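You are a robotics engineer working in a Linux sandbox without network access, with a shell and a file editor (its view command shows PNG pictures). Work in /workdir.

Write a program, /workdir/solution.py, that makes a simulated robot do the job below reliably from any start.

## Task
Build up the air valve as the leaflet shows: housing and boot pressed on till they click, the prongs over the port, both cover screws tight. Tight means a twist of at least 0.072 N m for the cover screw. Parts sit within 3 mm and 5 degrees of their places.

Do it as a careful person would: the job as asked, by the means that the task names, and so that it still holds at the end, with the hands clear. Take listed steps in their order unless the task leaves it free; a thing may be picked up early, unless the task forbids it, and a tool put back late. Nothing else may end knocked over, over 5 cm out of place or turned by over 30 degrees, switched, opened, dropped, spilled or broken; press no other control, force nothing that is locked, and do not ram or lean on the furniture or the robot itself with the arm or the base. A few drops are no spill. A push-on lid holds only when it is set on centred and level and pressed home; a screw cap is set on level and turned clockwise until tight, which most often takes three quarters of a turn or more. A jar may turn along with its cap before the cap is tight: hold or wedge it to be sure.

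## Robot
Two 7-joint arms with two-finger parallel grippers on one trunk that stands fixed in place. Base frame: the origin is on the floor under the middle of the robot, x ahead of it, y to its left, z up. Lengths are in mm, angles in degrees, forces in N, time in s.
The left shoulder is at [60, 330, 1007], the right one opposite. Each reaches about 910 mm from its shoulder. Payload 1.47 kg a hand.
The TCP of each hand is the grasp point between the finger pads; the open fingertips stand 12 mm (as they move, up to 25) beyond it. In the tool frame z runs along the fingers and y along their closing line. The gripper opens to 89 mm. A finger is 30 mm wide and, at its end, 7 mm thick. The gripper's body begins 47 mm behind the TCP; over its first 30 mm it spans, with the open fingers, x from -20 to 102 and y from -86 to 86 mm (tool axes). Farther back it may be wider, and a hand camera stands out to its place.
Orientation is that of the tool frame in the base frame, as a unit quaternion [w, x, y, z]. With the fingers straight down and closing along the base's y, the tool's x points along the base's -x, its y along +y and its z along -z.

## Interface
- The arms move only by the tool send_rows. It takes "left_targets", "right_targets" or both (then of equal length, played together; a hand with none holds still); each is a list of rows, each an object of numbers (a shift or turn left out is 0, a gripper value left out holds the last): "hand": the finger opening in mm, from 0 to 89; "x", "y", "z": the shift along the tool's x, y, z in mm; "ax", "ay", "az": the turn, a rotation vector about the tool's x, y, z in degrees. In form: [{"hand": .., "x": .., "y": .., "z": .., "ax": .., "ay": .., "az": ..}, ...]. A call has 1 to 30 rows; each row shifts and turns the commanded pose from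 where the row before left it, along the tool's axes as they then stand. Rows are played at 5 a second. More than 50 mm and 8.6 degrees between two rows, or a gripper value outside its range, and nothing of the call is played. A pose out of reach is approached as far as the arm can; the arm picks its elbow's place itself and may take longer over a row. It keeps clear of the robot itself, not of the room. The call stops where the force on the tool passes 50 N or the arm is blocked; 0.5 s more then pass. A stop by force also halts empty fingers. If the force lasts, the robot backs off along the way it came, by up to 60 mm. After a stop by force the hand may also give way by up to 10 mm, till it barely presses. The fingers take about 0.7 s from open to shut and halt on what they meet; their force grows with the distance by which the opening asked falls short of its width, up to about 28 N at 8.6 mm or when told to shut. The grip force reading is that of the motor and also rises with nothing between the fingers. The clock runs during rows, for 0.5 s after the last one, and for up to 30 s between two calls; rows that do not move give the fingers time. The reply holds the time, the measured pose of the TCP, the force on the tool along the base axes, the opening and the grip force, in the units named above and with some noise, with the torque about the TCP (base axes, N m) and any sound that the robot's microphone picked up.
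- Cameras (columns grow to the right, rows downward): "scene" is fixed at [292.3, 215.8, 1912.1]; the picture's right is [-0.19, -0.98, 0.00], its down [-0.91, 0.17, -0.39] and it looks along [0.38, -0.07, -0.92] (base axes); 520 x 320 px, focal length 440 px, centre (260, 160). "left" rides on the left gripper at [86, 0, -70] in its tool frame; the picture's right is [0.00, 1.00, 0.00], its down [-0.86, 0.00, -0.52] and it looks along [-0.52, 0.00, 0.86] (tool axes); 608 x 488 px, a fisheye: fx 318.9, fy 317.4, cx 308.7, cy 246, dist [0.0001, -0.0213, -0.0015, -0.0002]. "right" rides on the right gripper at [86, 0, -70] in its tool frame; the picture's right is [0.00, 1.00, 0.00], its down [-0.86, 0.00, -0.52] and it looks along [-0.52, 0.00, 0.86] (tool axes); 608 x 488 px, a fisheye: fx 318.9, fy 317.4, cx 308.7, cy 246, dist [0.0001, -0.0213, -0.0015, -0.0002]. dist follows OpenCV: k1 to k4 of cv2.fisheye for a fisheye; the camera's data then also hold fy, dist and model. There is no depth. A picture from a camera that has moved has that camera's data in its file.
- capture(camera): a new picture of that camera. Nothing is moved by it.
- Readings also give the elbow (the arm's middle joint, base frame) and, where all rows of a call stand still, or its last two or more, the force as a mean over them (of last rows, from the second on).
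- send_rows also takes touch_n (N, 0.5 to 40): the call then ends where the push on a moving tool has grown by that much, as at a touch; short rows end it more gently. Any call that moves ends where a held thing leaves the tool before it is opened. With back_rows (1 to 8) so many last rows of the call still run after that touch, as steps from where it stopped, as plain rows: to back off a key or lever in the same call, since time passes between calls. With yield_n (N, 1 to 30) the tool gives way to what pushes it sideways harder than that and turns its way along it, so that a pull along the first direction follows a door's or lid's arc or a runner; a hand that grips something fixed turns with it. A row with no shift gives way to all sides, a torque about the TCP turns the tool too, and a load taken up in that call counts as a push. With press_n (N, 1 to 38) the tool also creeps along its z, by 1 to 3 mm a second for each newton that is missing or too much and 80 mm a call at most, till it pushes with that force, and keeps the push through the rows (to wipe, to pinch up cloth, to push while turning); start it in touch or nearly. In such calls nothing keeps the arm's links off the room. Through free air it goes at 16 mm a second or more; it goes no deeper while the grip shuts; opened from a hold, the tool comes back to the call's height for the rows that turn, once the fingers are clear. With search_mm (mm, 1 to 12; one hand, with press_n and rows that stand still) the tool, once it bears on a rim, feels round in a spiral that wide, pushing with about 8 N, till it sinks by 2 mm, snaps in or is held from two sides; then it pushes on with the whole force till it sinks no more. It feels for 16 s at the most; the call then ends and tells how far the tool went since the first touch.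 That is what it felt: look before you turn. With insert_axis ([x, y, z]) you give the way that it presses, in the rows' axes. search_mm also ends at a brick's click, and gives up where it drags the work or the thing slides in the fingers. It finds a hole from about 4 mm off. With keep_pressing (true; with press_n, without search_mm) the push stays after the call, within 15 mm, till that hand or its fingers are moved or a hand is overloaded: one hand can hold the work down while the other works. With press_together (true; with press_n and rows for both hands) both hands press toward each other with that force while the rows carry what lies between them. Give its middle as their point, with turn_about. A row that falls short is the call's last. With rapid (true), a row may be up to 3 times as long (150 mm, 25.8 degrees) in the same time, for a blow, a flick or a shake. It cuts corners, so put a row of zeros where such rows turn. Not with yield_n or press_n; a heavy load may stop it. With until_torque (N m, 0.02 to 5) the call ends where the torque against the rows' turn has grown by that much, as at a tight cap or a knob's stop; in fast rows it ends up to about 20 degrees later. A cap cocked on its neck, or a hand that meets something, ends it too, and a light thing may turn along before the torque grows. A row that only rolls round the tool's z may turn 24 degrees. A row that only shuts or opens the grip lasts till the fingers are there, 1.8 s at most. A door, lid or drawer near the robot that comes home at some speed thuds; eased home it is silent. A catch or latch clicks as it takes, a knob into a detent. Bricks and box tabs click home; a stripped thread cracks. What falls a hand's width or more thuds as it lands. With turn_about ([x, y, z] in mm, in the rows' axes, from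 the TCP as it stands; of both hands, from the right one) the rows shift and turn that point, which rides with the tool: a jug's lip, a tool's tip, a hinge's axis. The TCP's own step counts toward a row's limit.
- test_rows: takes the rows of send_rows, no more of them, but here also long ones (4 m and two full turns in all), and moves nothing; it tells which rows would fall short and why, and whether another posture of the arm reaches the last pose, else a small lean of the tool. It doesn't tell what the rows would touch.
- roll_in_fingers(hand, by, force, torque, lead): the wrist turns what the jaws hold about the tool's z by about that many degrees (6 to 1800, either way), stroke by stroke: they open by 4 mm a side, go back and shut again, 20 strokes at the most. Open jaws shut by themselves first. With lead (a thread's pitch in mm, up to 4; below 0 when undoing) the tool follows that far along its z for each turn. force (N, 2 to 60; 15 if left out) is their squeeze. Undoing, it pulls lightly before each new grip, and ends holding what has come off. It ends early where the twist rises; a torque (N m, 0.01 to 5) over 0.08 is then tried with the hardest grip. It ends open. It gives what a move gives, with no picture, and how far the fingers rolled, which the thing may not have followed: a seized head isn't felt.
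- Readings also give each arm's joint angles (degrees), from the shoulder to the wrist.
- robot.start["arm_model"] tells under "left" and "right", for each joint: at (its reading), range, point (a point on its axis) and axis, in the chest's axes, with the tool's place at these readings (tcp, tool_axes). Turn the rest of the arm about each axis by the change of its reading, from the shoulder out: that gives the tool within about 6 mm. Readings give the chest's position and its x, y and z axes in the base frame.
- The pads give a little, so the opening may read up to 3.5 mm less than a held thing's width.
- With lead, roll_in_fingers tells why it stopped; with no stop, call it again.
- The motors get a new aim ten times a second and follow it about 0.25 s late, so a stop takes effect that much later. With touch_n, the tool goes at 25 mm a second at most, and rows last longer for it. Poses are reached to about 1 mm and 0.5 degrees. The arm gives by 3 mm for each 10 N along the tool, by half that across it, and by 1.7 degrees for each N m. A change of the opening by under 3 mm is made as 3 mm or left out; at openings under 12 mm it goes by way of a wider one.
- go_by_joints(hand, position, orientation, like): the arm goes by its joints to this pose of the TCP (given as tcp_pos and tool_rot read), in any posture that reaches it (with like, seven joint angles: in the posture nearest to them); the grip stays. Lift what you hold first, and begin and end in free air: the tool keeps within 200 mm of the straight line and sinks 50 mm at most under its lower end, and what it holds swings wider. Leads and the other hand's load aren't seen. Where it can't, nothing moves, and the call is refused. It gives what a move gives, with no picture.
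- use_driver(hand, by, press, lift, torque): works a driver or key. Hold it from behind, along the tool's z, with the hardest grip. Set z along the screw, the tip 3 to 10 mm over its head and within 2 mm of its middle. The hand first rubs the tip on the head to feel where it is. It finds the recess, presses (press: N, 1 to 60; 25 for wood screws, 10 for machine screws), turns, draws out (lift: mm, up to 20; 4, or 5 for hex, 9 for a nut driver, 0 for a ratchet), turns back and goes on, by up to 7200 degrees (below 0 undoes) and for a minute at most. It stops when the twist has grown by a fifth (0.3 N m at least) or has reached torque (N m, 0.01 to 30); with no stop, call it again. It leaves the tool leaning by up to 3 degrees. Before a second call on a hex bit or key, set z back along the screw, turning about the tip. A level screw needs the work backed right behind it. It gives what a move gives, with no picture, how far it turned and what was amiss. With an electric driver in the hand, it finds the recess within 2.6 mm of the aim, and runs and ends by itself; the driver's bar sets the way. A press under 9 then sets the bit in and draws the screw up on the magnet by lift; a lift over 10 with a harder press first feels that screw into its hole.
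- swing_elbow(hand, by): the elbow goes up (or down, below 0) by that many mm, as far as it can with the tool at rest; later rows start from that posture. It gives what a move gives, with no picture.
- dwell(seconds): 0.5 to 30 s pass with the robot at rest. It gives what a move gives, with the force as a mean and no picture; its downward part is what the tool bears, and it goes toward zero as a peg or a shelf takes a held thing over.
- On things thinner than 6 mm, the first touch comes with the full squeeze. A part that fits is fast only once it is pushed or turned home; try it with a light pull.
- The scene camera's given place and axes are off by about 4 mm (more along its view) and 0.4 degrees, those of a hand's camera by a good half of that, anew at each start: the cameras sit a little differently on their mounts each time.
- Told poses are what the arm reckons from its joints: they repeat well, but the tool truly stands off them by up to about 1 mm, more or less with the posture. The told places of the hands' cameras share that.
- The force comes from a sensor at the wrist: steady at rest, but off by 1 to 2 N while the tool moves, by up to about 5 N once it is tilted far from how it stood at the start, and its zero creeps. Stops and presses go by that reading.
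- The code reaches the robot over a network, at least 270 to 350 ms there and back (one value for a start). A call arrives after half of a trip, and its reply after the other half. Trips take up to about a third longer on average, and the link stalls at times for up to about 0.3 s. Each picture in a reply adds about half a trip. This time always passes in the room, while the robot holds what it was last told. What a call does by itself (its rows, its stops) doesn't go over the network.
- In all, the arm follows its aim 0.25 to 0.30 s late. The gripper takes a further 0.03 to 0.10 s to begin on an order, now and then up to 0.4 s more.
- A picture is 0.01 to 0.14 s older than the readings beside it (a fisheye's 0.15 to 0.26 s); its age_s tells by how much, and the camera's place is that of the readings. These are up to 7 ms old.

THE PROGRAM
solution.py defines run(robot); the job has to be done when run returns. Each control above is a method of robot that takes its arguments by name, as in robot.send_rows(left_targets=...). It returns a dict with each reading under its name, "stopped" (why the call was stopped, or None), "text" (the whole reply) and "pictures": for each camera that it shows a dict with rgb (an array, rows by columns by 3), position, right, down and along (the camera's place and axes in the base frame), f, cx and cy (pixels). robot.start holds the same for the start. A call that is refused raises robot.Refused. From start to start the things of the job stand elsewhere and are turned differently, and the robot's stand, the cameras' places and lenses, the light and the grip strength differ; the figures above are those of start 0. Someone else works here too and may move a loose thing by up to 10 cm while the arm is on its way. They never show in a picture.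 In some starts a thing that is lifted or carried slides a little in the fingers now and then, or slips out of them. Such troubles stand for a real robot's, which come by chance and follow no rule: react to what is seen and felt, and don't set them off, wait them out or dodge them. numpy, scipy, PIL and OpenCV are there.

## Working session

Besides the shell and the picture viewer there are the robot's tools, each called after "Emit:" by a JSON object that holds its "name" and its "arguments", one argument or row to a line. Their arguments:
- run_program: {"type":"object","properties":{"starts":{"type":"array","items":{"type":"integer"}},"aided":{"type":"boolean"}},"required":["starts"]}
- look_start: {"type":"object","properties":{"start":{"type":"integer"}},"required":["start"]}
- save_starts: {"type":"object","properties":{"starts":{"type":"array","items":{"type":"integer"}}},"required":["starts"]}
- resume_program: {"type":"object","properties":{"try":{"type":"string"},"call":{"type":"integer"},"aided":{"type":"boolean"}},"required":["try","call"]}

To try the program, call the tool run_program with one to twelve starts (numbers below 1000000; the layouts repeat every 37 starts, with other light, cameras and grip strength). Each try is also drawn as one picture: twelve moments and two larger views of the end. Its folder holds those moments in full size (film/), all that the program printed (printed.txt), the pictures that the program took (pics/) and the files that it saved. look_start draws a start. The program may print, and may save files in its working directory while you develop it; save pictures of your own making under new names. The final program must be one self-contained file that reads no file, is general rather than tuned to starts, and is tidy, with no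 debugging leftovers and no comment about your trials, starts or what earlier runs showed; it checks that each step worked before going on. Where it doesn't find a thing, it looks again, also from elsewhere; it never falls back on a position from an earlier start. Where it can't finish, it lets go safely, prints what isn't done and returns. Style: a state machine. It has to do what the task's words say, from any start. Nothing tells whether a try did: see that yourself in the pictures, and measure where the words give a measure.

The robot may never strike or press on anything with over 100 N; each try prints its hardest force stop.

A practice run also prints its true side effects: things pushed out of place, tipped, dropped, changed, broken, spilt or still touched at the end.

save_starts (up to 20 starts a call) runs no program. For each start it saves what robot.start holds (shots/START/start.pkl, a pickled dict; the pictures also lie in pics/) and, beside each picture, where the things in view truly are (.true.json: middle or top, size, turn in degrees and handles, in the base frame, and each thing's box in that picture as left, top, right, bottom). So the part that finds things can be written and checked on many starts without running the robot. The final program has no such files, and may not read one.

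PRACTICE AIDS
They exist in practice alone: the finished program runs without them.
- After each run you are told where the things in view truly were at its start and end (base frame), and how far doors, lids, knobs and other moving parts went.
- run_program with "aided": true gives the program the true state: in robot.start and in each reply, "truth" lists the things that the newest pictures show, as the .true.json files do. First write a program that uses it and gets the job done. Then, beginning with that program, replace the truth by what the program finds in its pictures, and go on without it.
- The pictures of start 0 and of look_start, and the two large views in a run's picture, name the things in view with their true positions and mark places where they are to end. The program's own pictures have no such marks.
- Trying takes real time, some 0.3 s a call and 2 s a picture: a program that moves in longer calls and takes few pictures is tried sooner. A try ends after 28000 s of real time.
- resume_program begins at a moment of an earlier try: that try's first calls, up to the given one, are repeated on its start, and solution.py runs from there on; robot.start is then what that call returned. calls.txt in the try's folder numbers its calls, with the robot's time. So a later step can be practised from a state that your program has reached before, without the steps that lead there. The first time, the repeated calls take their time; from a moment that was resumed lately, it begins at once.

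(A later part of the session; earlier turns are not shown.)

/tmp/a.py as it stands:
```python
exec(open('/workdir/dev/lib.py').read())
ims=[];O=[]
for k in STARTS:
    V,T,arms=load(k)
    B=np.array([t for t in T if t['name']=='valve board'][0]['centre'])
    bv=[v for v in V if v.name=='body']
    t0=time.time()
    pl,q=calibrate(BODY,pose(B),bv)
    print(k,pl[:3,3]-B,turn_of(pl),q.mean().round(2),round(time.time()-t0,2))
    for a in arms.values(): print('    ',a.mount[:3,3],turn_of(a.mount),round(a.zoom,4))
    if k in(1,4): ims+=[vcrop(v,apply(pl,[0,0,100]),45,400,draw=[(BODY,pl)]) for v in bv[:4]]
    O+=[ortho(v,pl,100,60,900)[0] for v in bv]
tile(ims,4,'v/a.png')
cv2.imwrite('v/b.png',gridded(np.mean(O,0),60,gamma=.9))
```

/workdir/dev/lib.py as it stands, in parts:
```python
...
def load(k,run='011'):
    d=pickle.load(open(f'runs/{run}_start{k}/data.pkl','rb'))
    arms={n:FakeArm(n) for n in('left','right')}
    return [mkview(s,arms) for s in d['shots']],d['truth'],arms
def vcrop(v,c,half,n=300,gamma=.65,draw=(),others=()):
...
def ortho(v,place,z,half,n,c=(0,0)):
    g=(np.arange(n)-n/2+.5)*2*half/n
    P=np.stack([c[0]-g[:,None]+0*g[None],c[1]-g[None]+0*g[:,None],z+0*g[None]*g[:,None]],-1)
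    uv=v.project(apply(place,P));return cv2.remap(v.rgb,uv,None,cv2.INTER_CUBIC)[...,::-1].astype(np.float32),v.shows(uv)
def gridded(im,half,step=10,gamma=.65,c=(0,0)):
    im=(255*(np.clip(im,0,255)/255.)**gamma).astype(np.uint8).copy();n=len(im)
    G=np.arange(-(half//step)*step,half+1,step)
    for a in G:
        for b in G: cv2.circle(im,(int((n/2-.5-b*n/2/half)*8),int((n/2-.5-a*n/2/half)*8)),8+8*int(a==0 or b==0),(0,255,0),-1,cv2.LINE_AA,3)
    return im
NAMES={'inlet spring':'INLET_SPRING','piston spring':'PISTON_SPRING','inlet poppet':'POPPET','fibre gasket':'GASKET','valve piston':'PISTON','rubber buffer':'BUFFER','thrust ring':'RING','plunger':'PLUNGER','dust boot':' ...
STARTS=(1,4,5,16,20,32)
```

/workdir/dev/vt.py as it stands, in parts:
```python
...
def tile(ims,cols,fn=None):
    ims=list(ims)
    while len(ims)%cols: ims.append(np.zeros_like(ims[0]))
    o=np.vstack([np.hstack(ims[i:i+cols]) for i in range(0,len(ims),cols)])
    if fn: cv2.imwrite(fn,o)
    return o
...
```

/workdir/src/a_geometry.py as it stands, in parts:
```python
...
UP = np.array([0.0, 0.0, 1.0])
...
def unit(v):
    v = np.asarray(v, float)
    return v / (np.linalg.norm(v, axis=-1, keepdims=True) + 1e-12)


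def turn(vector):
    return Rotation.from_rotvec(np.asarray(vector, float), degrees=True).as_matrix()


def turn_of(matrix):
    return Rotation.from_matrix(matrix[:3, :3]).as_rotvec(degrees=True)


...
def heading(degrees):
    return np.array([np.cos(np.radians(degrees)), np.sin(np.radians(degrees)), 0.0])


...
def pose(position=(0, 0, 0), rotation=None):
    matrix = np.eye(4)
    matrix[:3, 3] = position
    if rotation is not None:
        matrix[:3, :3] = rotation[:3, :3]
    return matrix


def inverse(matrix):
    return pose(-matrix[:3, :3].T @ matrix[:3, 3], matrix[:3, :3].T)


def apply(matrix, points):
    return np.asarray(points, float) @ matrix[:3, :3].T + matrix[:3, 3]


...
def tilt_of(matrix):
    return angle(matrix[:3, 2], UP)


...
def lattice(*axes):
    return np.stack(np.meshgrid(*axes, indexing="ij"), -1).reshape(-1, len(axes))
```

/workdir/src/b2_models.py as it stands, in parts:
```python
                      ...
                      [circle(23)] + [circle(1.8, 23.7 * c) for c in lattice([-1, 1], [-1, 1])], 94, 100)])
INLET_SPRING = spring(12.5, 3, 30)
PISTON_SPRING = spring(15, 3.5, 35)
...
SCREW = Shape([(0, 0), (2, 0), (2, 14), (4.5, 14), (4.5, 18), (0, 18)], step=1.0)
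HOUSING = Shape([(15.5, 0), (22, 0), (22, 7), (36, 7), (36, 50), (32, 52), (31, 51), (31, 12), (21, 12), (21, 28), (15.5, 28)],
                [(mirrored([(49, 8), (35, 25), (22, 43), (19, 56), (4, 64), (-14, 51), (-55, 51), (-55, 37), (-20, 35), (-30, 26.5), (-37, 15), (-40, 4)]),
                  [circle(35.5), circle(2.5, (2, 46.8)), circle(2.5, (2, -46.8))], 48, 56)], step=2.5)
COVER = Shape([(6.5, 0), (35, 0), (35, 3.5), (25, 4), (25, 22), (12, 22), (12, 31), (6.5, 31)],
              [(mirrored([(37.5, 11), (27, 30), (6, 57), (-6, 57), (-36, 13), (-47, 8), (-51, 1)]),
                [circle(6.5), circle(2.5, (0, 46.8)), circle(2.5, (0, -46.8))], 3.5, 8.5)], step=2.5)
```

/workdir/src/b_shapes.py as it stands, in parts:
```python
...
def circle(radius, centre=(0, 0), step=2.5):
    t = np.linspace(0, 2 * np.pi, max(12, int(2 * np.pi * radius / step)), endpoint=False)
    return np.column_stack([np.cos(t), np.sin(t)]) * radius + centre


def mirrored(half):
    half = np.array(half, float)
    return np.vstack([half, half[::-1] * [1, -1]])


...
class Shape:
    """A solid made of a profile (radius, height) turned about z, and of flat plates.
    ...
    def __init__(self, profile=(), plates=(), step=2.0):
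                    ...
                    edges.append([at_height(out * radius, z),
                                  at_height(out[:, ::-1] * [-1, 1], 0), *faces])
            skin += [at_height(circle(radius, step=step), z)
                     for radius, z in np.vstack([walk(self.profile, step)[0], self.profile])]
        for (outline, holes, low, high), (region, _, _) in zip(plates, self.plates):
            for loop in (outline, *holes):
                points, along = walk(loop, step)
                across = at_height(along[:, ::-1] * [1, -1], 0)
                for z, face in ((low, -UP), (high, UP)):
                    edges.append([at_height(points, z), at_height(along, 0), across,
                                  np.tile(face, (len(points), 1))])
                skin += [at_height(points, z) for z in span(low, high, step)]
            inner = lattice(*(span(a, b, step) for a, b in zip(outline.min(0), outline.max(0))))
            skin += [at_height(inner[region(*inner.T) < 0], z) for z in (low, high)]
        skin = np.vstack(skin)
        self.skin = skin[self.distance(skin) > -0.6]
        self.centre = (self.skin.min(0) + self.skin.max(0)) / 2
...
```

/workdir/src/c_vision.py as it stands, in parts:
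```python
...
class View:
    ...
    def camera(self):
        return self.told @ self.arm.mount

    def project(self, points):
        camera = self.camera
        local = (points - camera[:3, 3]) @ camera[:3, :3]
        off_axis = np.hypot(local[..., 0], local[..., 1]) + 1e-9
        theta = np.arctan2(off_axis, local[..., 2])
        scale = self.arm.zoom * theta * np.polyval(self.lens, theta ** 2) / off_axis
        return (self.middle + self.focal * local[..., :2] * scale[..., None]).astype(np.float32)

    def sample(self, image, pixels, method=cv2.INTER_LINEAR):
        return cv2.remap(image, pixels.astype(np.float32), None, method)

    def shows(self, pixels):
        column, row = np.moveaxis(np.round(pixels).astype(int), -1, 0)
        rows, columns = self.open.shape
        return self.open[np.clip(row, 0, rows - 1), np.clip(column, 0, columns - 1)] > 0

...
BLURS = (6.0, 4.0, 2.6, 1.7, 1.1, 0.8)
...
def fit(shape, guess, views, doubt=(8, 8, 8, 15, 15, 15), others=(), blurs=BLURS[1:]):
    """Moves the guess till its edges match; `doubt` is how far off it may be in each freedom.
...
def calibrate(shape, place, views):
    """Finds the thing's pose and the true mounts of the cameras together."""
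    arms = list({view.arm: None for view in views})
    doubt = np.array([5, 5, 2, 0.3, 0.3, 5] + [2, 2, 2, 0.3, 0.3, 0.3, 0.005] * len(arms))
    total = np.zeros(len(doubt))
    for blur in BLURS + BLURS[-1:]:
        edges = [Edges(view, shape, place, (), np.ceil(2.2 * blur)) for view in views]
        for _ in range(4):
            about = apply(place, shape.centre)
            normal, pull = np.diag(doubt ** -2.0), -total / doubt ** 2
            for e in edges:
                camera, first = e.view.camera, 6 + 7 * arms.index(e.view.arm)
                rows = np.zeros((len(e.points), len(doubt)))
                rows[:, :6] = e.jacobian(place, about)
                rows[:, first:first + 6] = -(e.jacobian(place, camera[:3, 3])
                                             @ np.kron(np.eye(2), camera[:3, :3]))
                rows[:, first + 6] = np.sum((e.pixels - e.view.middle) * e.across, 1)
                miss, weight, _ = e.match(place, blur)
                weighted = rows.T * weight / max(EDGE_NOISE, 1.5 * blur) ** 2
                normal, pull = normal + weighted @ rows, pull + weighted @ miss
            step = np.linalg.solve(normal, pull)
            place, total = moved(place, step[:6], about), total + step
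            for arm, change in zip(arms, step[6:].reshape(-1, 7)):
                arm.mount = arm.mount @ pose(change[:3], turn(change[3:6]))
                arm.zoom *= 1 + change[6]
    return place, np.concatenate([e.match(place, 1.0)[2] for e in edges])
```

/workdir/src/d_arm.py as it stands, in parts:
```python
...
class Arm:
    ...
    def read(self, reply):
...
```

```bash
cd /workdir && mv src/b_shapes.py src/b1_shapes.py && python3 /tmp/a.py
```

```text
1 [ 5.52 -0.7  -2.71] [-0.03 -0.09 -0.16] 0.47 0.57
     [-0.64 -0.18  1.09] [ 0.22 -0.09  0.09] 0.9996
     [ 0.04 -1.45  1.78] [-0.06  0.01 -0.11] 1.0026
4 [ 5.03 -0.24 -2.47] [-0.06  0.01 -0.04] 0.49 0.45
     [ 0.59 -0.33  3.64] [-0.05 -0.01 -0.05] 1.0035
     [0.7  1.98 0.55] [-0.23 -0.05  0.1 ] 1.0012
5 [ 5.02  0.03 -2.68] [-0.09 -0.12 -0.04] 0.53 0.54
     [ 0.13 -0.72 -0.2 ] [-0.03  0.15  0.08] 0.9996
     [-0.4  -0.94  4.86] [ 0.09  0.01 -0.06] 1.0048
16 [ 4.77  0.12 -3.24] [-0.09  0.2  -0.13] 0.47 0.45
     [ 1.4  -0.54  4.22] [-0.06  0.27  0.05] 1.0056
     [1.2  0.17 4.72] [ 0.3   0.09 -0.06] 1.0035
20 [ 4.5  -0.14 -3.36] [-0.13  0.19 -0.03] 0.52 0.46
     [ 1.48 -0.9   3.42] [ 0.08  0.09 -0.12] 1.0039
     [ 1.11 -0.67  3.99] [0.12 0.05 0.08] 1.0038
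32 [ 5.01 -0.01 -2.28] [-0.18  0.13  0.1 ] 0.54 0.44
     [-1.13  0.02 -1.74] [ 0.04 -0.09  0.03] 0.9983
     [ 0.47 -0.31  0.72] [ 0.1   0.12 -0.03] 1.0004
```

View /workdir/v/a.png

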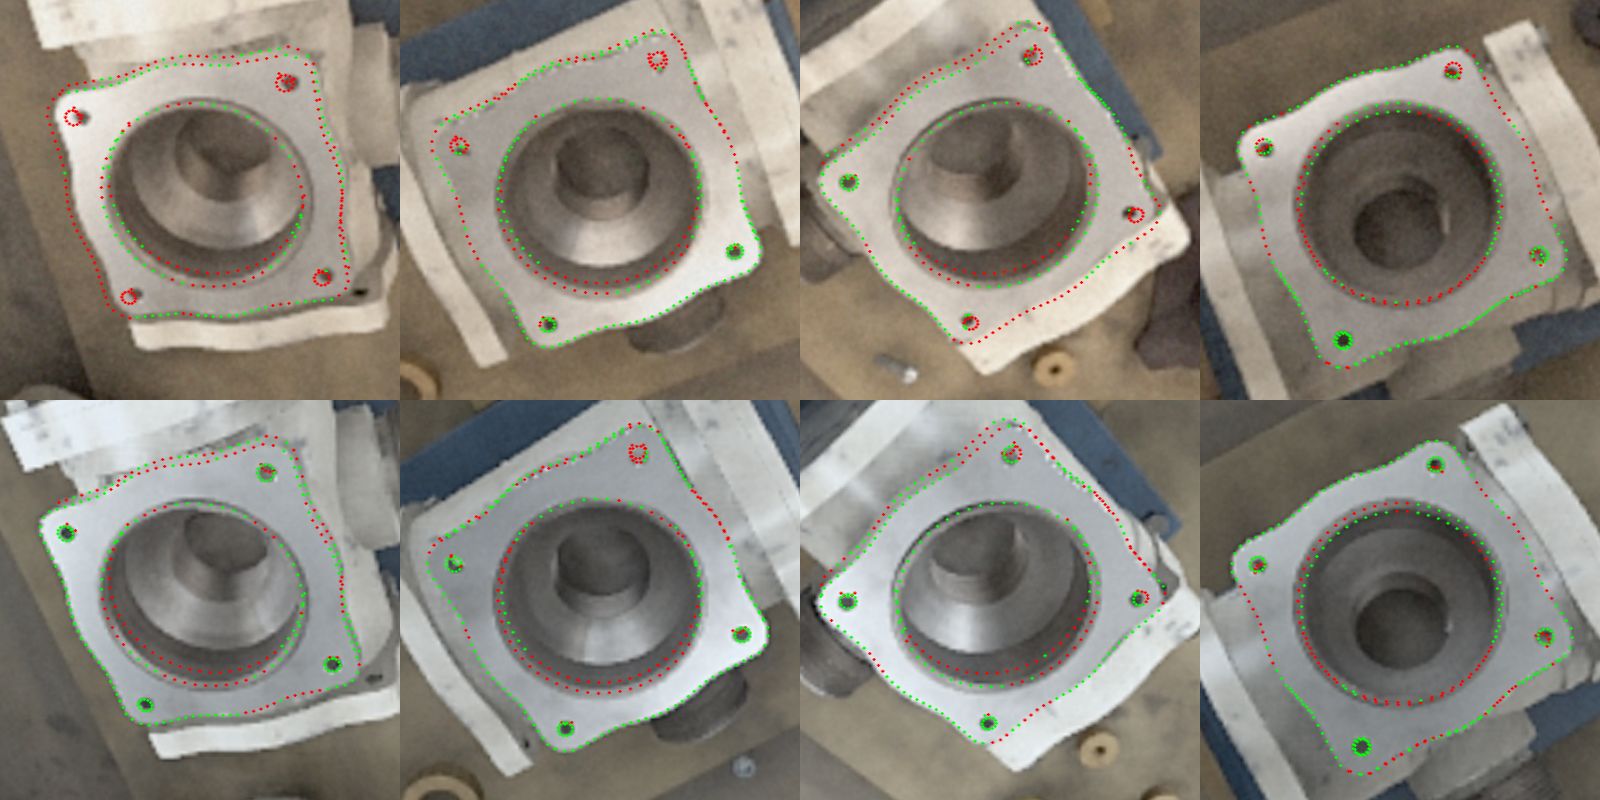

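View /workdir/v/b.png

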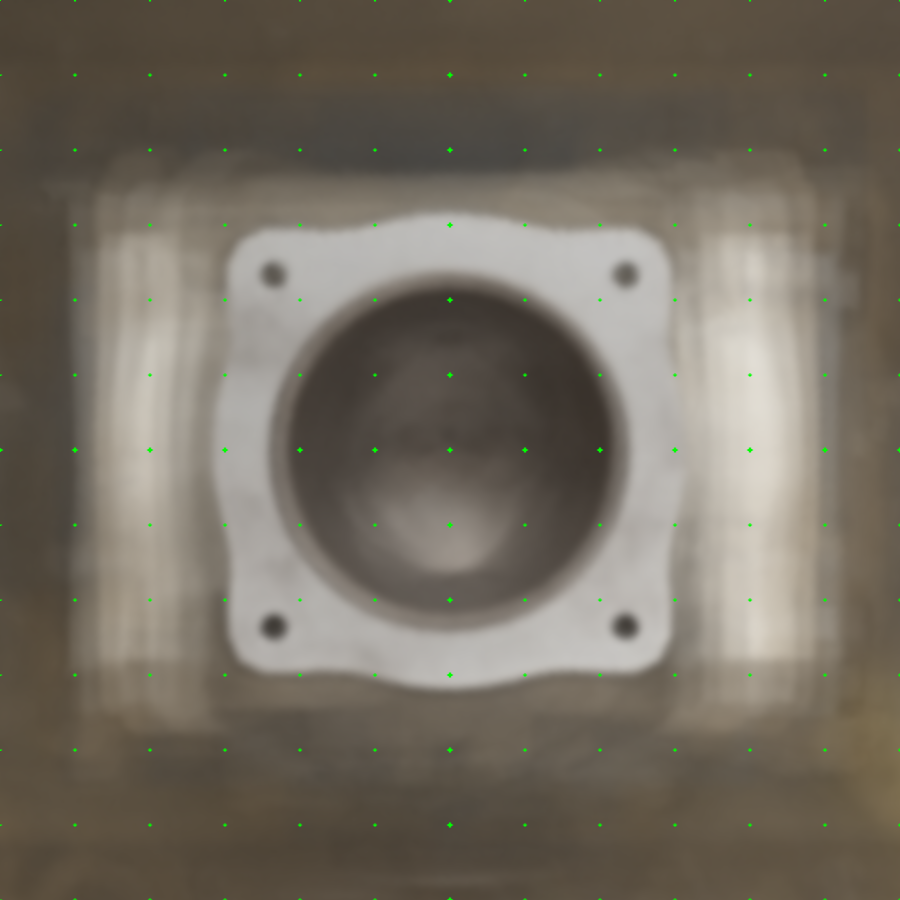

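```bash
cd /workdir && python3 - <<'E'
import re
s=open('src/b2_models.py').read()
a=s.index('BODY = ');b=s.index('INLET_SPRING')
s=s[:a]+'''QUARTER = np.array([(31.4, 3), (30.6, 8), (29.5, 14), (29.5, 25), (28.2, 28.2), (25, 29.5), (14, 29.5), (8, 30.6), (3, 31.4)])
BODY = Shape(plates=[(mirrored(np.vstack([QUARTER, QUARTER[::-1] * [-1, 1]])),
                      [circle(24)] + [circle(1.8, 23.5 * c) for c in lattice([-1, 1], [-1, 1])], 100, 100)])
'''+s[b:]
open('src/b2_models.py','w').write(s)
s=open('src/b1_shapes.py').read()
s=s.replace("for z, face in ((low, -UP), (high, UP)):","for z, face in {low: -UP, high: UP}.items():")
open('src/b1_shapes.py','w').write(s)
E
cat > /tmp/a.py <<'E'
exec(open('/workdir/dev/lib.py').read())
ims=[];O=[]
for k in STARTS:
    V,T,arms=load(k)
    B=np.array([t for t in T if t['name']=='valve board'][0]['centre'])
    bv=[v for v in V if v.name=='body']
    t0=time.time()
    pl,q=calibrate(BODY,pose(B+[5,0,0]),bv)
    print(k,pl[:3,3]-B,turn_of(pl),q.mean().round(2),round(time.time()-t0,2))
    for a in arms.values(): print('    ',a.mount[:3,3],turn_of(a.mount),round(a.zoom,4))
    for v in bv:
        p,q=fit(BODY,pl,[v],doubt=(5,5,5,.01,.01,3))
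        print('          ',v.arm.name,(apply(p,[0,0,100])-apply(pl,[0,0,100]))@v.camera[:3,:3],turn_of(p@inverse(pl))[2].round(2),q.mean().round(2))
        O+=[ortho(v,p,100,40,900)[0]]
    if k in(1,4): ims+=[vcrop(v,apply(pl,[0,0,100]),45,400,draw=[(BODY,pl)]) for v in bv[:4]]
tile(ims,4,'v/a.png')
cv2.imwrite('v/b.png',gridded(np.mean(O,0),40,5,gamma=.9))
E
python3 /tmp/a.py
```

```text
1 [ 5.24 -0.32 -2.86] [ 0.16  0.05 -0.1 ] 0.6 0.47
     [-0.72 -0.18  0.45] [ 0.24 -0.04  0.18] 0.9984
     [ 0.03 -1.66  1.48] [-0.11  0.05 -0.11] 1.0031
           left [ 1.61 -0.44  0.22] -0.04 0.73
           left [0.49 0.26 0.45] -0.28 0.64
           left [-0.69 -0.27  0.05] -0.04 0.76
           left [-0.01  0.18  0.62] 0.19 0.79
           right [-0.27 -0.26 -0.81] -0.08 0.68
           right [0.04 0.09 0.06] -0.13 0.67
           right [0.2  0.37 0.25] -0.01 0.84
           right [-0.1  -0.27 -0.18] -0.08 0.72
4 [ 5.19 -0.09 -2.18] [ 0.04 -0.13 -0.04] 0.66 0.36
     [ 0.49 -0.08  3.52] [ 0.05  0.06 -0.05] 1.0026
     [ 0.9   1.92 -0.04] [-0.25 -0.05  0.09] 1.0008
           left [ 0.43 -0.15 -0.19] -0.08 0.72
           left [ 0.06 -0.08  0.24] -0.03 0.7
           left [-0.48  0.19 -0.13] 0.04 0.76
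           left [-0.01  0.16 -0.43] 0.12 0.73
           right [-0.45 -0.04 -0.56] -0.0 0.69
           right [ 0.21 -0.19 -0.14] 0.18 0.66
           right [ 0.18  0.41 -0.13] -0.09 0.78
           right [-0.03 -0.1  -0.2 ] -0.02 0.66
5 [ 5.12  0.11 -2.8 ] [-0.09 -0.14  0.01] 0.7 0.59
     [ 0.19 -0.86 -0.5 ] [-0.05  0.16  0.05] 0.9995
     [-0.24 -0.87  4.55] [ 0.13 -0.01 -0.11] 1.0049
           left [0.08 0.   0.03] -0.05 0.66
           left [-0.1   0.15  0.51] 0.03 0.77
           left [ 0.27 -0.11 -0.37] 0.0 0.75
           left [-0.27 -0.03  0.14] 0.14 0.69
           right [ 0.31 -0.1  -0.59] -0.0 0.64
           right [0.12 0.04 0.11] -0.13 0.78
           right [-0.19  0.07 -0.35] 0.05 0.84
           right [-0.11 -0.07  0.03] 0.02 0.65
16 [ 4.92  0.54 -3.02] [ 0.07  0.03 -0.03] 0.6 0.36
     [ 1.55 -1.02  3.37] [-0.19  0.23  0.07] 1.0054
     [0.86 0.24 4.16] [ 0.33  0.2  -0.1 ] 1.0023
           left [-0.12  0.47 -0.57] -0.04 0.63
           left [-0.09 -0.02 -0.5 ] 0.27 0.62
           left [ 0.8  -0.16 -0.16] -0.01 0.66
           left [-0.26 -0.32  0.02] 0.2 0.71
           right [ 0.71  0.   -0.11] -0.26 0.69
           right [-0.15  0.07  0.48] -0.07 0.66
           right [-0.2  -0.46 -0.12] -0.09 0.83
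           right [0.02 0.33 0.17] -0.09 0.76
20 [ 4.66  0.11 -3.33] [-0.04  0.02  0.05] 0.69 0.46
     [ 1.7  -0.87  3.53] [ 0.14  0.04 -0.16] 1.0037
     [ 1.1  -1.01  3.35] [0.02 0.05 0.08] 1.0034
           left [ 0.32  0.29 -0.15] -0.08 0.75
           left [-0.17  0.09 -0.37] -0.1 0.67
           left [-0.05 -0.11 -0.38] 0.02 0.75
           left [ 0.   -0.15  0.23] -0.03 0.81
           right [ 0.25 -0.48 -1.4 ] 0.1 0.67
           right [0.23 0.13 0.04] 0.05 0.68
           right [-0.16  0.09 -0.12] 0.06 0.78
           right [-0.16  0.03  0.06] -0.03 0.73
32 [ 5.09  0.21 -2.34] [-0.09  0.    0.14] 0.68 0.33
     [-1.15  0.01 -1.69] [ 0.1  -0.1  -0.01] 0.9984
     [ 0.34 -0.28  0.56] [ 0.1   0.15 -0.  ] 1.0
           left [-0.28 -0.01 -0.34] -0.04 0.73
           left [ 0.12 -0.15 -0.44] -0.12 0.66
           left [ 0.17  0.17 -0.23] 0.13 0.72
           left [-0.07 -0.12  0.7 ] 0.09 0.8
           right [0.29 0.11 0.38] -0.16 0.61
           right [-0.21 -0.14  0.22] 0.11 0.63
           right [ 0.17 -0.23 -0.07] 0.05 0.72
           right [-0.19  0.22  0.15] -0.09 0.74
```

```bash
cd /workdir && cat >> dev/lib.py <<'E'
FLANGE=-3.0
def calibrated(k,run='011'):
    V,T,arms=load(k,run)
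    B=np.array([t for t in T if t['name']=='valve board'][0]['centre'])
    pl,q=calibrate(BODY,pose(B+[5,0,FLANGE]),[v for v in V if v.name=='body'])
    return V,T,arms,pl,B
def pairs(V):
    L=[v for v in V if v.truth];return [(L[i].truth,L[i:i+2]) for i in range(0,len(L),2)]
def truth_guesses(t):
    sh=globals()[NAMES[t['name']]];out=[]
    for h in ([0] if t['tilt']==0 else range(0,360,30)):
        R=turn(heading(h)*t['tilt'])@turn(UP*(t['yaw']+90)*(not sh.round))
        out.append(pose(np.array(t['centre'])-R@sh.centre,R))
    return sh,out
def truth_fit(t,vs):
    sh,G=truth_guesses(t)
    R=[fit(sh,g,vs,doubt=(3,3,3,1,1,5) if t['tilt']==0 else (3,3,3,15,15,15),blurs=BLURS[2:]) for g in G]
    p,q=max(R,key=lambda r:r[1].mean());return sh,p,q
E
sed -i 's/doubt = np.array(\[5, 5, 2, 0.3, 0.3, 5\]/doubt = np.array([5, 5, 0.5, 0.3, 0.3, 5]/' src/c_vision.py
cat > /tmp/a.py <<'E'
exec(open('/workdir/dev/lib.py').read())
from collections import defaultdict
R=defaultdict(list);I=defaultdict(list);O=defaultdict(list)
for k in STARTS:
    V,T,arms,pl,B=calibrated(k)
    for t,vs in pairs(V):
        sh,p,q=truth_fit(t,vs)
        R[t['name']].append((k,apply(p,sh.centre)-t['centre'],round(tilt_of(p),1),t['tilt'],q.mean().round(2)))
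        I[t['name']].append(vcrop(vs[k%2],apply(p,sh.centre),sh.radius*1.15,300,draw=[(sh,p)]))
        if t['name'] in('piston housing','top cover'): O[t['name']]+=[ortho(v,p,56 if sh is HOUSING else 8.5,70,980)[0] for v in vs]
for n in R:
    print(n,np.mean([r[1] for r in R[n]],0),np.std([r[1] for r in R[n]],0),' '.join(f'{r[2]}/{r[3]}:{r[4]}' for r in R[n]))
tile(sum([I[n][:6] for n in ['inlet spring','piston spring','inlet poppet','dust boot','cover screw']],[]),6,'v/a.png')
tile([gridded(np.mean(O[n],0),70,10,gamma=.6) for n in O],2,'v/b.png')
E
python3 /tmp/a.py
```

```text
cover screw [-0.17 -0.2  -0.37] [0.54 0.64 1.3 ] 74.6/80:0.41 72.5/80:0.3 21.0/21:0.79 74.2/80:0.34 86.1/80:0.37 73.6/80:0.5 77.6/80:0.44 82.7/80:0.38 80.9/80:0.35 76.9/80:0.35 76.5/79:0.32 177.4/180:0.52
inlet poppet [-0.33  0.2  -0.89] [0.31 0.51 0.76] 0.7/0:0.7 0.2/0:0.71 0.5/0:0.57 1.1/0:0.7 0.9/0:0.63 0.5/0:0.7
piston housing [-0.42 -0.18 -2.02] [0.52 0.39 0.52] 21.6/23:0.51 0.5/0:0.46 0.5/0:0.44 0.0/0:0.4 0.4/0:0.46 0.5/0:0.47
inlet spring [-0.09 -0.16 -1.11] [0.35 0.44 0.87] 85.0/90:0.29 0.1/0:0.52 0.4/0:0.45 0.7/0:0.4 0.4/0:0.48 0.6/0:0.51
valve piston [-0.21 -0.03 -1.68] [0.27 0.65 0.92] 0.6/0:0.76 27.0/27:0.73 0.1/0:0.66 0.2/0:0.54 0.5/0:0.78 0.1/0:0.71
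fibre gasket [-0.17 -0.19 -0.49] [0.26 0.55 0.55] 0.4/0:0.72 0.4/0:0.72 0.1/0:0.73 0.2/0:0.67 0.3/0:0.73 0.4/0:0.73
piston spring [-0.45 -0.28 -0.78] [0.43 0.46 0.72] 0.7/0:0.5 0.2/0:0.56 0.4/0:0.49 85.7/90:0.44 93.2/90:0.39 0.5/0:0.56
top cover [ 1.48 -0.77 -0.47] [1.27 0.91 0.82] 2.1/0:0.35 3.2/0:0.33 14.3/12:0.35 3.0/0:0.32 2.5/0:0.36 2.3/0:0.36
rubber buffer [-0.09  0.03 -1.36] [0.28 0.41 0.65] 0.3/0:0.72 0.4/0:0.71 0.6/0:0.69 0.7/0:0.77 0.3/0:0.74 1.0/0:0.73
plunger [ 0.25  0.46 -1.77] [0.33 0.49 0.51] 0.9/0:0.35 0.7/0:0.28 0.3/0:0.29 0.9/0:0.39 0.9/0:0.39 1.0/0:0.39
thrust ring [-0.02  0.18 -0.79] [0.29 0.4  0.57] 0.1/0:0.62 0.1/0:0.58 0.2/0:0.63 0.2/0:0.69 0.4/0:0.65 0.3/0:0.62
dust boot [-0.11 -0.24  0.  ] [0.41 0.5  0.95] 0.4/0:0.63 0.6/0:0.56 27.5/31:0.49 27.2/30:0.64 179.6/180:0.64 0.3/0:0.69
```

View /workdir/v/a.png

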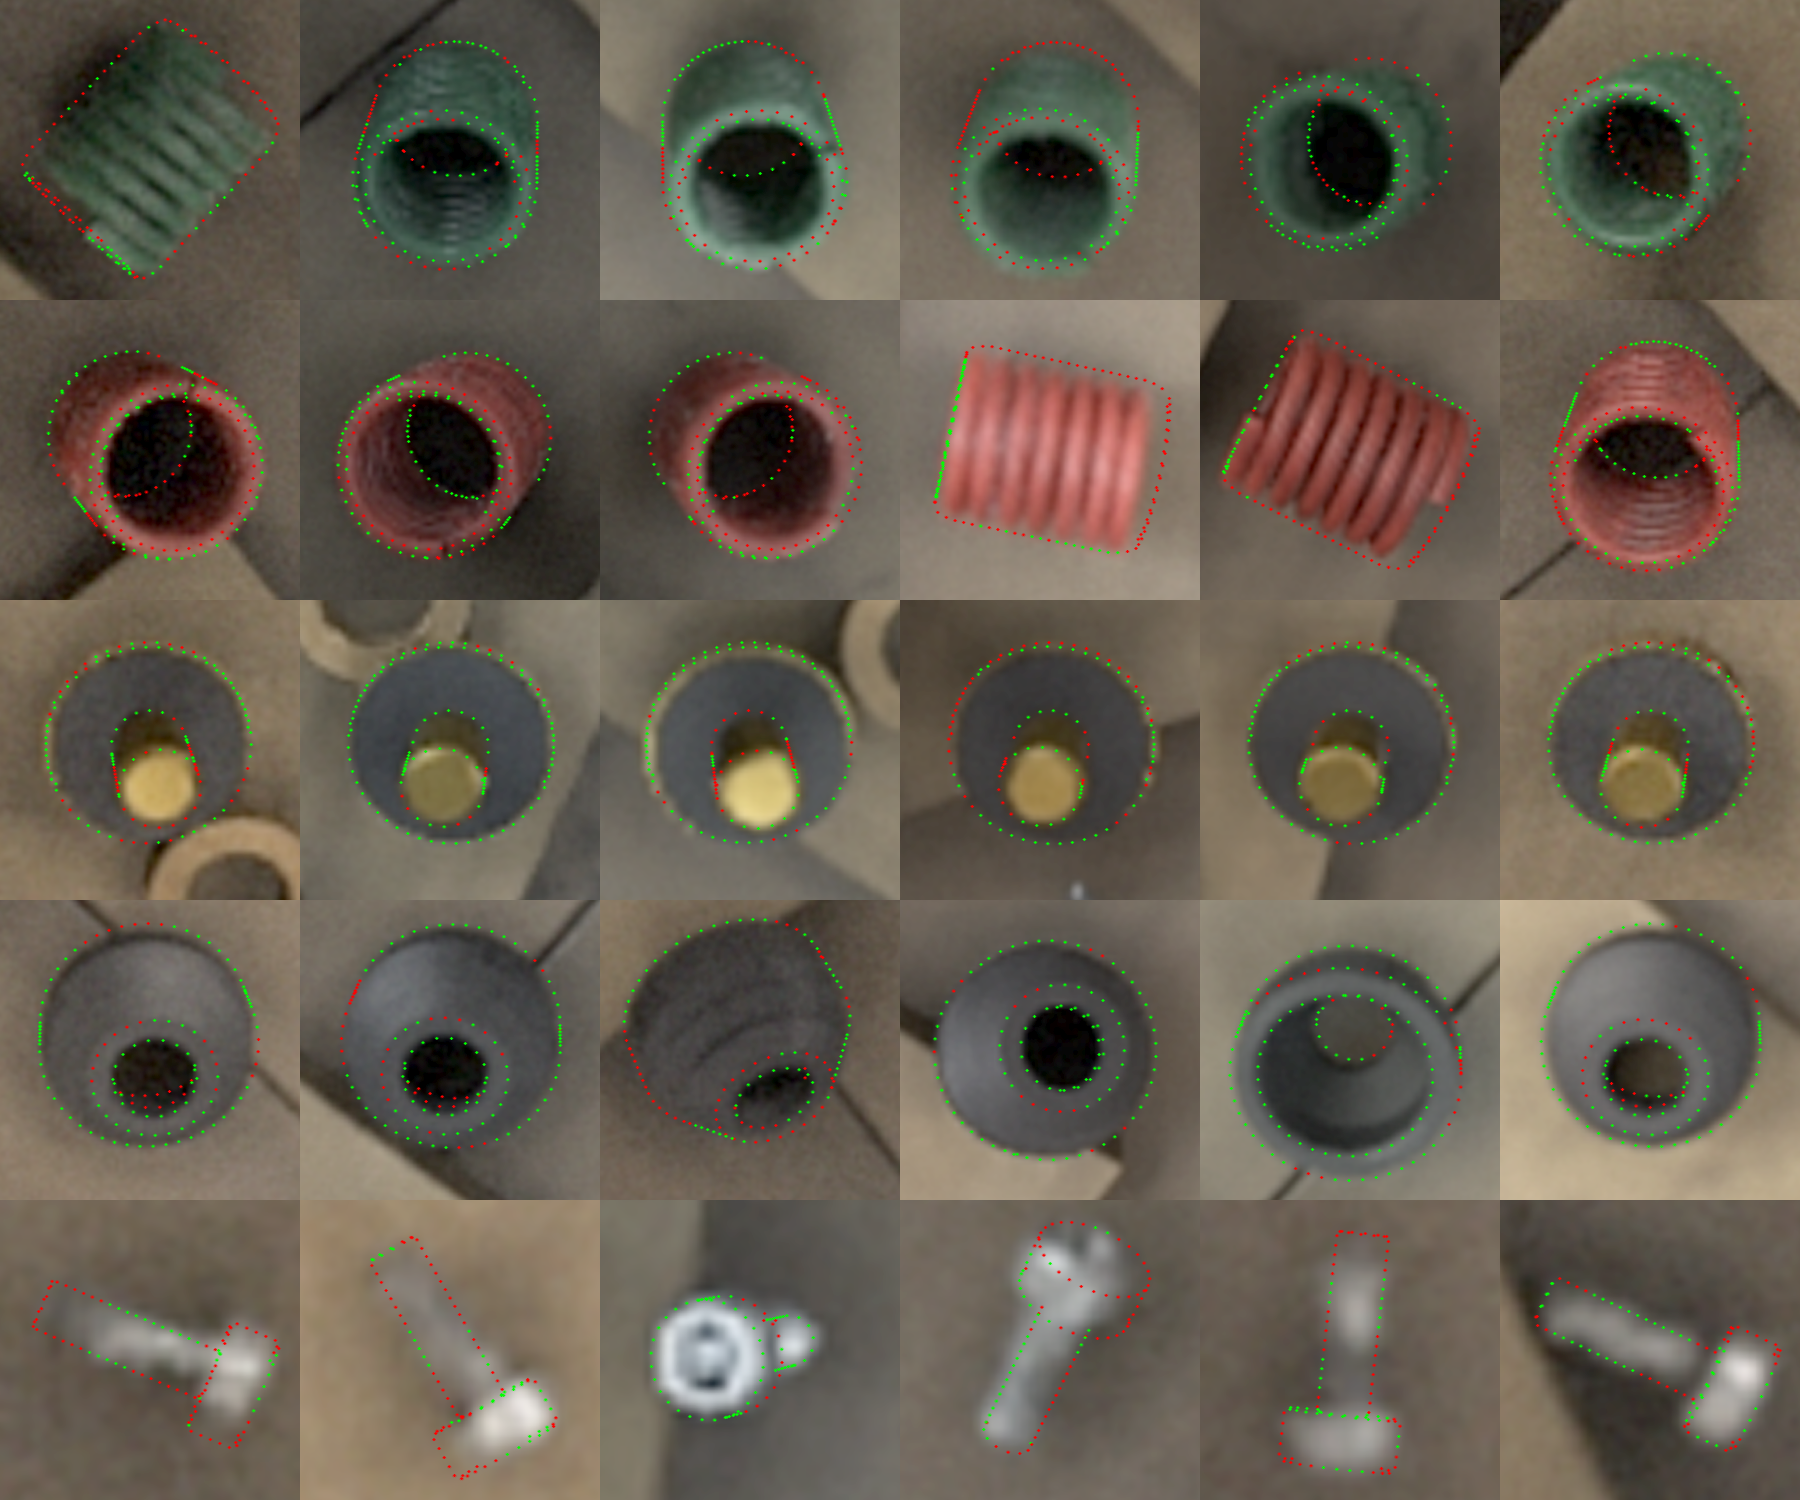

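View /workdir/v/b.png

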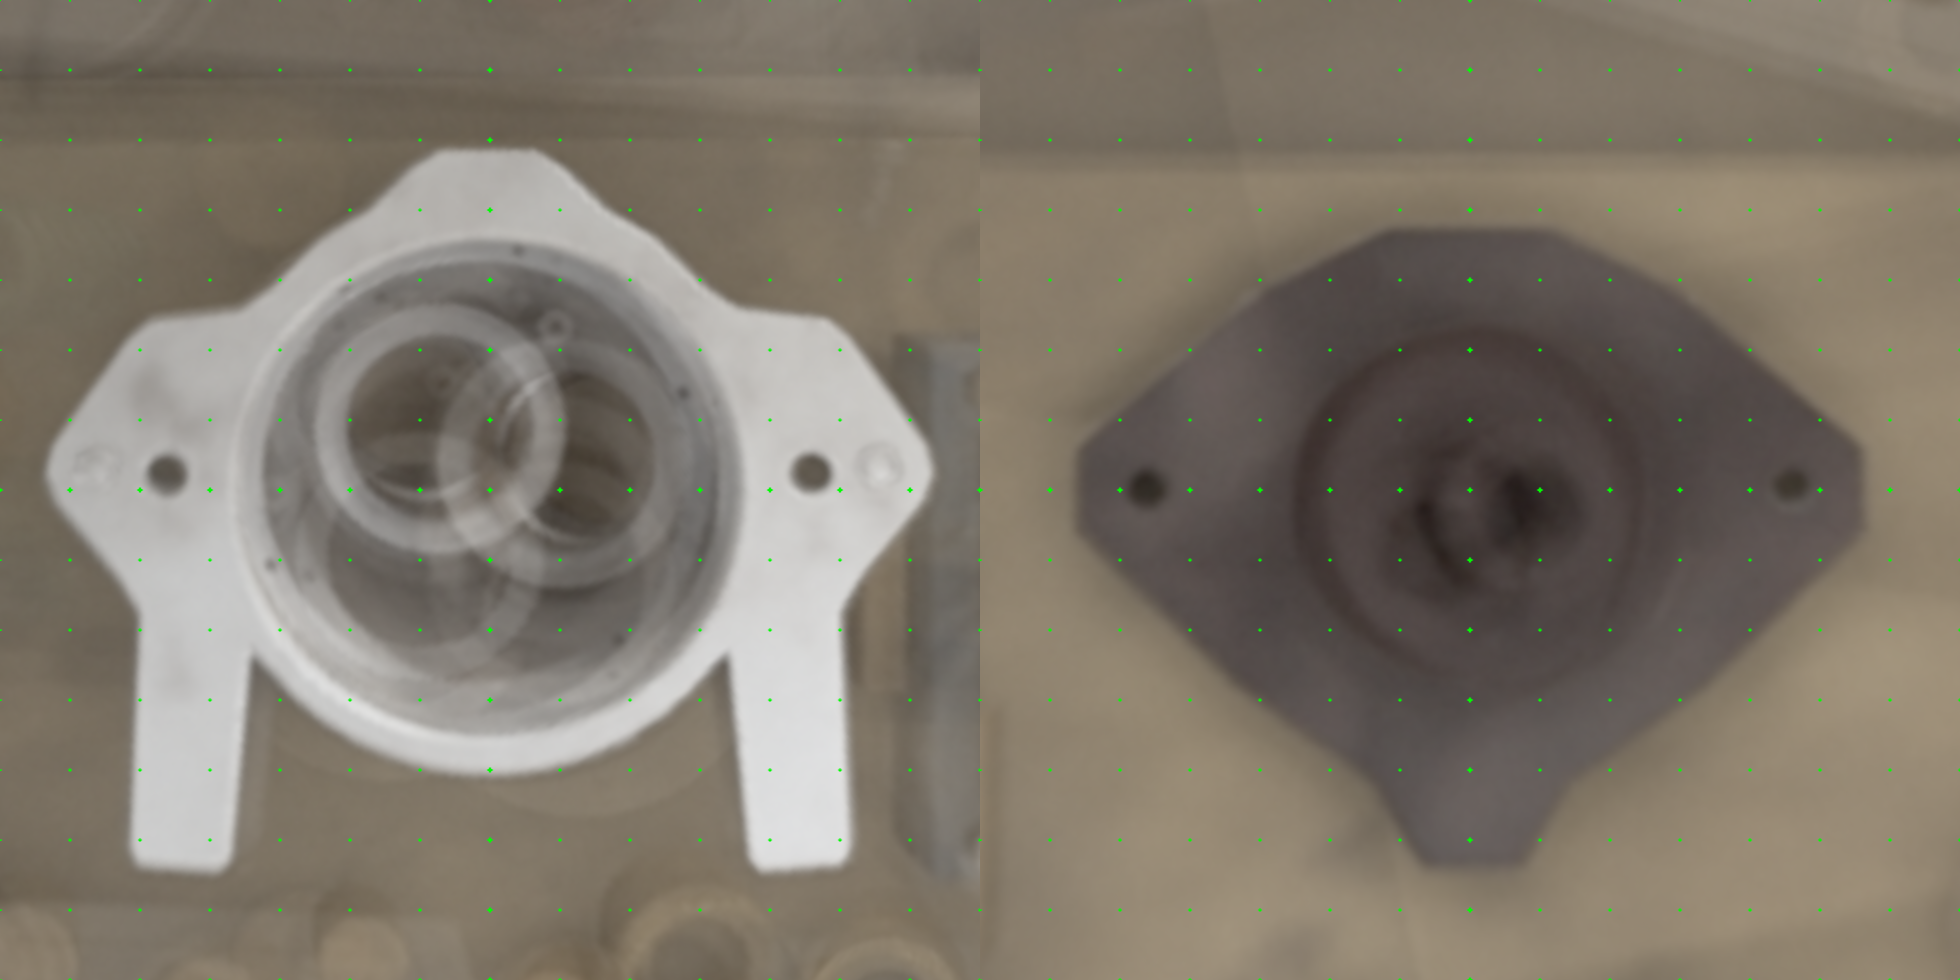

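```bash
cd /workdir && python3 - <<'E'
s=open('src/b2_models.py').read()
a=s.index('HOUSING = ')
s=s[:a]+'''HOUSING = Shape([(15.5, 0), (22, 0), (22, 7), (36, 7), (36, 50), (32, 52), (31, 51), (31, 12), (21, 12), (21, 28), (15.5, 28)],
                [(mirrored([(48.8, 7.2), (45.5, 11.5), (40, 16.8), (35.5, 24.5), (26.5, 35), (24.6, 48.5), (21.5, 52), (7, 62), (2.3, 63.7), (-2, 62), (-17.5, 50.3), (-52.5, 51.8), (-54.4, 50), (-54.8, 38.8), (-52.8, 37), (-23, 34.2), (-29.5, 28.2), (-35.3, 20.5), (-39, 12), (-40.6, 4)]),
                  [circle(35.8), circle(2.7, (2.3, 46.2)), circle(2.7, (2.3, -46.2))], 48, 56)], step=2.5)
COVER = Shape([(6.5, 0), (35, 0), (35, 3.5), (25, 4), (25, 22), (12, 22), (12, 31), (6.5, 31)],
              [(mirrored([(37.5, 11.5), (29, 30), (8, 56.5), (-3.5, 56.5), (-26.5, 32.5), (-39, 14.5), (-51.5, 7.2)]),
                [circle(6.5), circle(2.5, (2.3, 46.2)), circle(2.5, (2.3, -46.2))], 3.5, 8.5)], step=2.5)
'''
open('src/b2_models.py','w').write(s)
E
sed -i 's/^FLANGE=.*/FLANGE=-2.0/' dev/lib.py
cat >> dev/lib.py <<'E'
def rzmap(items,rmax,z0,z1,res=.25,occl=True):
    rs=np.arange(res*4,rmax,res);zs=np.arange(z1,z0,-res);acc=np.zeros((len(zs),len(rs)));cnt=acc.copy()
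    for v,sh,p in items:
        for th in np.arange(0,360,9):
            o=heading(th);P=rs[None,:,None]*o+zs[:,None,None]*UP
            W=apply(p,P);uv=v.project(W);t=unit(v.project(W+.3*(p[:3,:3]@np.cross(UP,o)))-uv);n=t[...,::-1]*[1,-1]
            dx,dy=[v.sample(s,uv,cv2.INTER_CUBIC) for s in v.slopes]
            g=np.linalg.norm(dx*n[...,:1]+dy*n[...,1:],axis=-1)/(v.sample(v.image,uv).mean(-1)+20)
            ok=v.shows(uv);acc+=np.sqrt(g)*ok;cnt+=ok
    return acc/np.maximum(cnt,1),rs,zs
def rzimg(m,rs,zs,sh,S=3):
    m=m-cv2.GaussianBlur(m,(0,0),8)*.7
    im=np.clip((m-np.percentile(m,5))/(m.max()-np.percentile(m,5)),0,1);im=cv2.applyColorMap((im*255).astype(np.uint8),cv2.COLORMAP_INFERNO)
    im=cv2.resize(im,None,fx=S,fy=S,interpolation=cv2.INTER_CUBIC);res=rs[1]-rs[0]
    f=lambda r,z:(int(((r-rs[0])/res+.5)*S),int(((zs[0]-z)/res+.5)*S))
    if len(sh.profile): cv2.polylines(im,[np.array([f(*q) for q in sh.profile])],True,(0,255,0),1)
    for r in range(0,int(rs[-1]),5): cv2.putText(im,str(r),(f(r,0)[0],12),0,.4,(255,255,255));cv2.line(im,(f(r,0)[0],0),(f(r,0)[0],20),(255,255,255))
    for z in range(int(zs[-1])//5*5,int(zs[0]),5): cv2.putText(im,str(z),(0,f(0,z)[1]),0,.4,(255,255,255));cv2.line(im,(0,f(0,z)[1]),(20,f(0,z)[1]),(255,255,255))
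    return im
def hcat(ims):
    H=max(i.shape[0] for i in ims);return np.hstack([np.pad(i,((0,H-i.shape[0]),(0,6),(0,0))) for i in ims])
def vcat(ims):
    H=max(i.shape[1] for i in ims);return np.vstack([np.pad(i,((0,6),(0,H-i.shape[1]),(0,0))) for i in ims])
E
cat > /tmp/a.py <<'E'
exec(open('/workdir/dev/lib.py').read())
from collections import defaultdict
from scipy.ndimage import maximum_filter
R=defaultdict(list);I=defaultdict(list)
for k in STARTS:
    V,T,arms,pl,B=calibrated(k)
    for v in V:
        if v.name=='body': I['body'].append((v,BODY,fit(BODY,pl,[v],doubt=(5,5,.1,.01,.01,3))[0]))
    for t,vs in pairs(V):
        sh,p,q=truth_fit(t,vs)
        R[t['name']].append((k,apply(p,sh.centre)-t['centre'],round(tilt_of(p),1),t['tilt'],q.mean().round(2)))
        I[t['name']]+=[(v,sh,p) for v in vs]
for n in R:
    print(n,np.mean([r[1] for r in R[n]],0),np.std([r[1] for r in R[n]],0),' '.join(f'{r[2]}/{r[3]}:{r[4]}' for r in R[n]))
ims={}
for n,rm,z0,z1 in [('body',30,50,104),('piston housing',43,0,60),('top cover',40,-3,35),('inlet poppet',20,8,41),('valve piston',34,8,50),('dust boot',20,-3,25),('rubber buffer',20,-3,18),('thrust ring',22,-3,9),('fibre gasket',35,-3,6),('plunger',14,5,42),('inlet spring',16,-3,34),('piston spring',19,-3,39)]:
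    m,rs,zs=rzmap(I[n],rm,z0,z1);ims[n]=rzimg(m,rs,zs,I[n][0][1])
    mm=m-cv2.GaussianBlur(m,(0,0),8)*.7
    pk=np.argwhere((mm==maximum_filter(mm,(17,7))));pk=sorted(pk,key=lambda p:-mm[tuple(p)])[:7]
    print(n,[(float(rs[b]),float(zs[a]),round(float(mm[a,b]),2)) for a,b in pk])
L=list(ims.values())
cv2.imwrite('v/a.png',vcat([hcat(L[:4]),hcat(L[4:6]+[vcat(L[6:9])]+L[9:])]))
E
python3 /tmp/a.py
```

```text
cover screw [-0.01 -0.17 -0.28] [0.81 0.63 1.34] 74.7/80:0.41 72.4/80:0.3 11.4/21:0.81 73.9/80:0.34 85.4/80:0.37 73.6/80:0.5 78.2/80:0.44 81.7/80:0.4 80.9/80:0.36 78.9/80:0.36 77.4/79:0.32 177.5/180:0.52
inlet poppet [-0.33  0.19 -0.77] [0.3  0.51 0.79] 0.7/0:0.7 0.2/0:0.71 0.5/0:0.58 1.1/0:0.7 0.9/0:0.66 0.5/0:0.7
piston housing [-0.38 -0.18 -2.02] [0.4  0.39 0.66] 22.5/23:0.56 0.2/0:0.58 0.5/0:0.54 0.5/0:0.5 0.3/0:0.56 0.5/0:0.55
inlet spring [-0.13 -0.17 -1.08] [0.33 0.46 0.98] 94.5/90:0.29 0.1/0:0.52 0.4/0:0.45 0.7/0:0.39 0.4/0:0.48 0.4/0:0.51
valve piston [-0.27 -0.14 -1.49] [0.27 0.65 0.96] 0.6/0:0.76 26.1/27:0.73 0.1/0:0.66 0.2/0:0.61 0.4/0:0.78 0.1/0:0.71
fibre gasket [-0.19 -0.2  -0.38] [0.25 0.56 0.56] 0.4/0:0.72 0.4/0:0.72 0.1/0:0.73 0.3/0:0.66 0.3/0:0.73 0.4/0:0.74
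piston spring [-0.48 -0.3  -0.64] [0.43 0.46 0.75] 0.7/0:0.5 0.2/0:0.56 0.4/0:0.49 94.6/90:0.44 86.8/90:0.39 0.4/0:0.56
top cover [ 0.14 -0.44 -0.16] [0.74 0.48 0.73] 0.3/0:0.5 0.5/0:0.49 11.8/12:0.47 0.5/0:0.43 0.6/0:0.49 0.4/0:0.48
rubber buffer [-0.12  0.04 -1.25] [0.27 0.42 0.66] 0.3/0:0.72 0.4/0:0.71 0.6/0:0.68 0.7/0:0.77 0.3/0:0.73 1.0/0:0.73
plunger [ 0.24  0.48 -1.63] [0.33 0.5  0.54] 0.8/0:0.35 0.7/0:0.28 0.4/0:0.29 0.9/0:0.39 0.9/0:0.39 1.0/0:0.39
thrust ring [-0.06  0.19 -0.68] [0.29 0.4  0.57] 0.1/0:0.62 0.2/0:0.58 0.2/0:0.63 0.2/0:0.7 0.4/0:0.65 0.3/0:0.62
dust boot [-0.11 -0.22  0.11] [0.4  0.5  0.97] 0.4/0:0.63 0.6/0:0.56 27.5/31:0.49 27.4/30:0.64 179.6/180:0.64 0.3/0:0.69
body [(24.0, 100.25, 0.25), (21.5, 100.25, 0.24), (23.25, 97.0, 0.23), (12.5, 77.0, 0.2), (20.5, 88.5, 0.19), (11.25, 63.75, 0.17), (29.75, 104.0, 0.13)]
piston housing [(21.5, 28.75, 0.5), (15.25, 28.25, 0.43), (31.25, 49.0, 0.32), (13.25, 20.5, 0.28), (17.75, 36.75, 0.26), (35.75, 55.0, 0.23), (19.5, 18.5, 0.22)]
top cover [(6.0, 29.75, 0.34), (4.75, 24.0, 0.21), (9.5, 21.75, 0.17), (11.5, 29.0, 0.17), (11.0, 18.5, 0.16), (1.0, 13.5, 0.16), (23.25, 20.5, 0.15)]
inlet poppet [(5.75, 35.25, 0.37), (15.5, 18.0, 0.27), (1.0, 17.5, 0.24), (3.75, 9.0, 0.18), (6.25, 19.5, 0.14), (10.25, 33.5, 0.1), (17.5, 27.75, 0.09)]
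valve piston [(30.5, 23.75, 0.46), (7.0, 45.5, 0.22), (5.75, 47.25, 0.2), (5.25, 19.75, 0.17), (1.0, 32.25, 0.11), (2.5, 27.5, 0.1), (10.25, 36.75, 0.1)]
dust boot [(5.75, 20.5, 0.35), (16.5, 9.25, 0.2), (1.0, 5.25, 0.18), (17.0, 5.25, 0.17), (16.0, -0.25, 0.17), (3.25, 12.5, 0.13), (2.5, 0.25, 0.12)]
rubber buffer [(7.25, 12.75, 0.31), (16.75, 13.5, 0.26), (18.0, 9.75, 0.23), (5.75, 6.5, 0.18), (15.5, -2.75, 0.15), (13.0, -1.75, 0.12), (2.25, 15.0, 0.11)]
thrust ring [(7.0, 3.75, 0.4), (18.75, 5.0, 0.23), (1.25, 9.0, 0.07), (1.25, 4.25, 0.07), (1.0, -2.25, 0.06), (13.75, 1.75, 0.03), (13.5, 9.0, 0.03)]
fibre gasket [(24.5, 1.5, 0.33), (31.75, 1.0, 0.23), (15.5, -0.75, 0.15), (9.25, -0.5, 0.14), (6.5, 6.0, 0.12), (12.5, 6.0, 0.11), (3.75, 6.0, 0.07)]
plunger [(6.75, 13.5, 0.24), (6.0, 37.75, 0.21), (1.0, 24.5, 0.16), (4.0, 5.25, 0.16), (12.5, 13.0, 0.15), (10.25, 5.25, 0.13), (10.5, 25.25, 0.12)]
inlet spring [(8.75, 28.5, 0.31), (7.0, 20.0, 0.21), (1.0, 6.0, 0.18), (5.75, 11.25, 0.16), (2.25, 2.0, 0.15), (2.75, -0.75, 0.15), (12.0, 28.25, 0.15)]
piston spring [(11.0, 32.25, 0.25), (7.5, 17.75, 0.17), (2.75, 3.25, 0.17), (14.5, 31.0, 0.17), (2.0, 0.0, 0.16), (4.5, 8.5, 0.16), (13.75, 0.0, 0.15)]
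```

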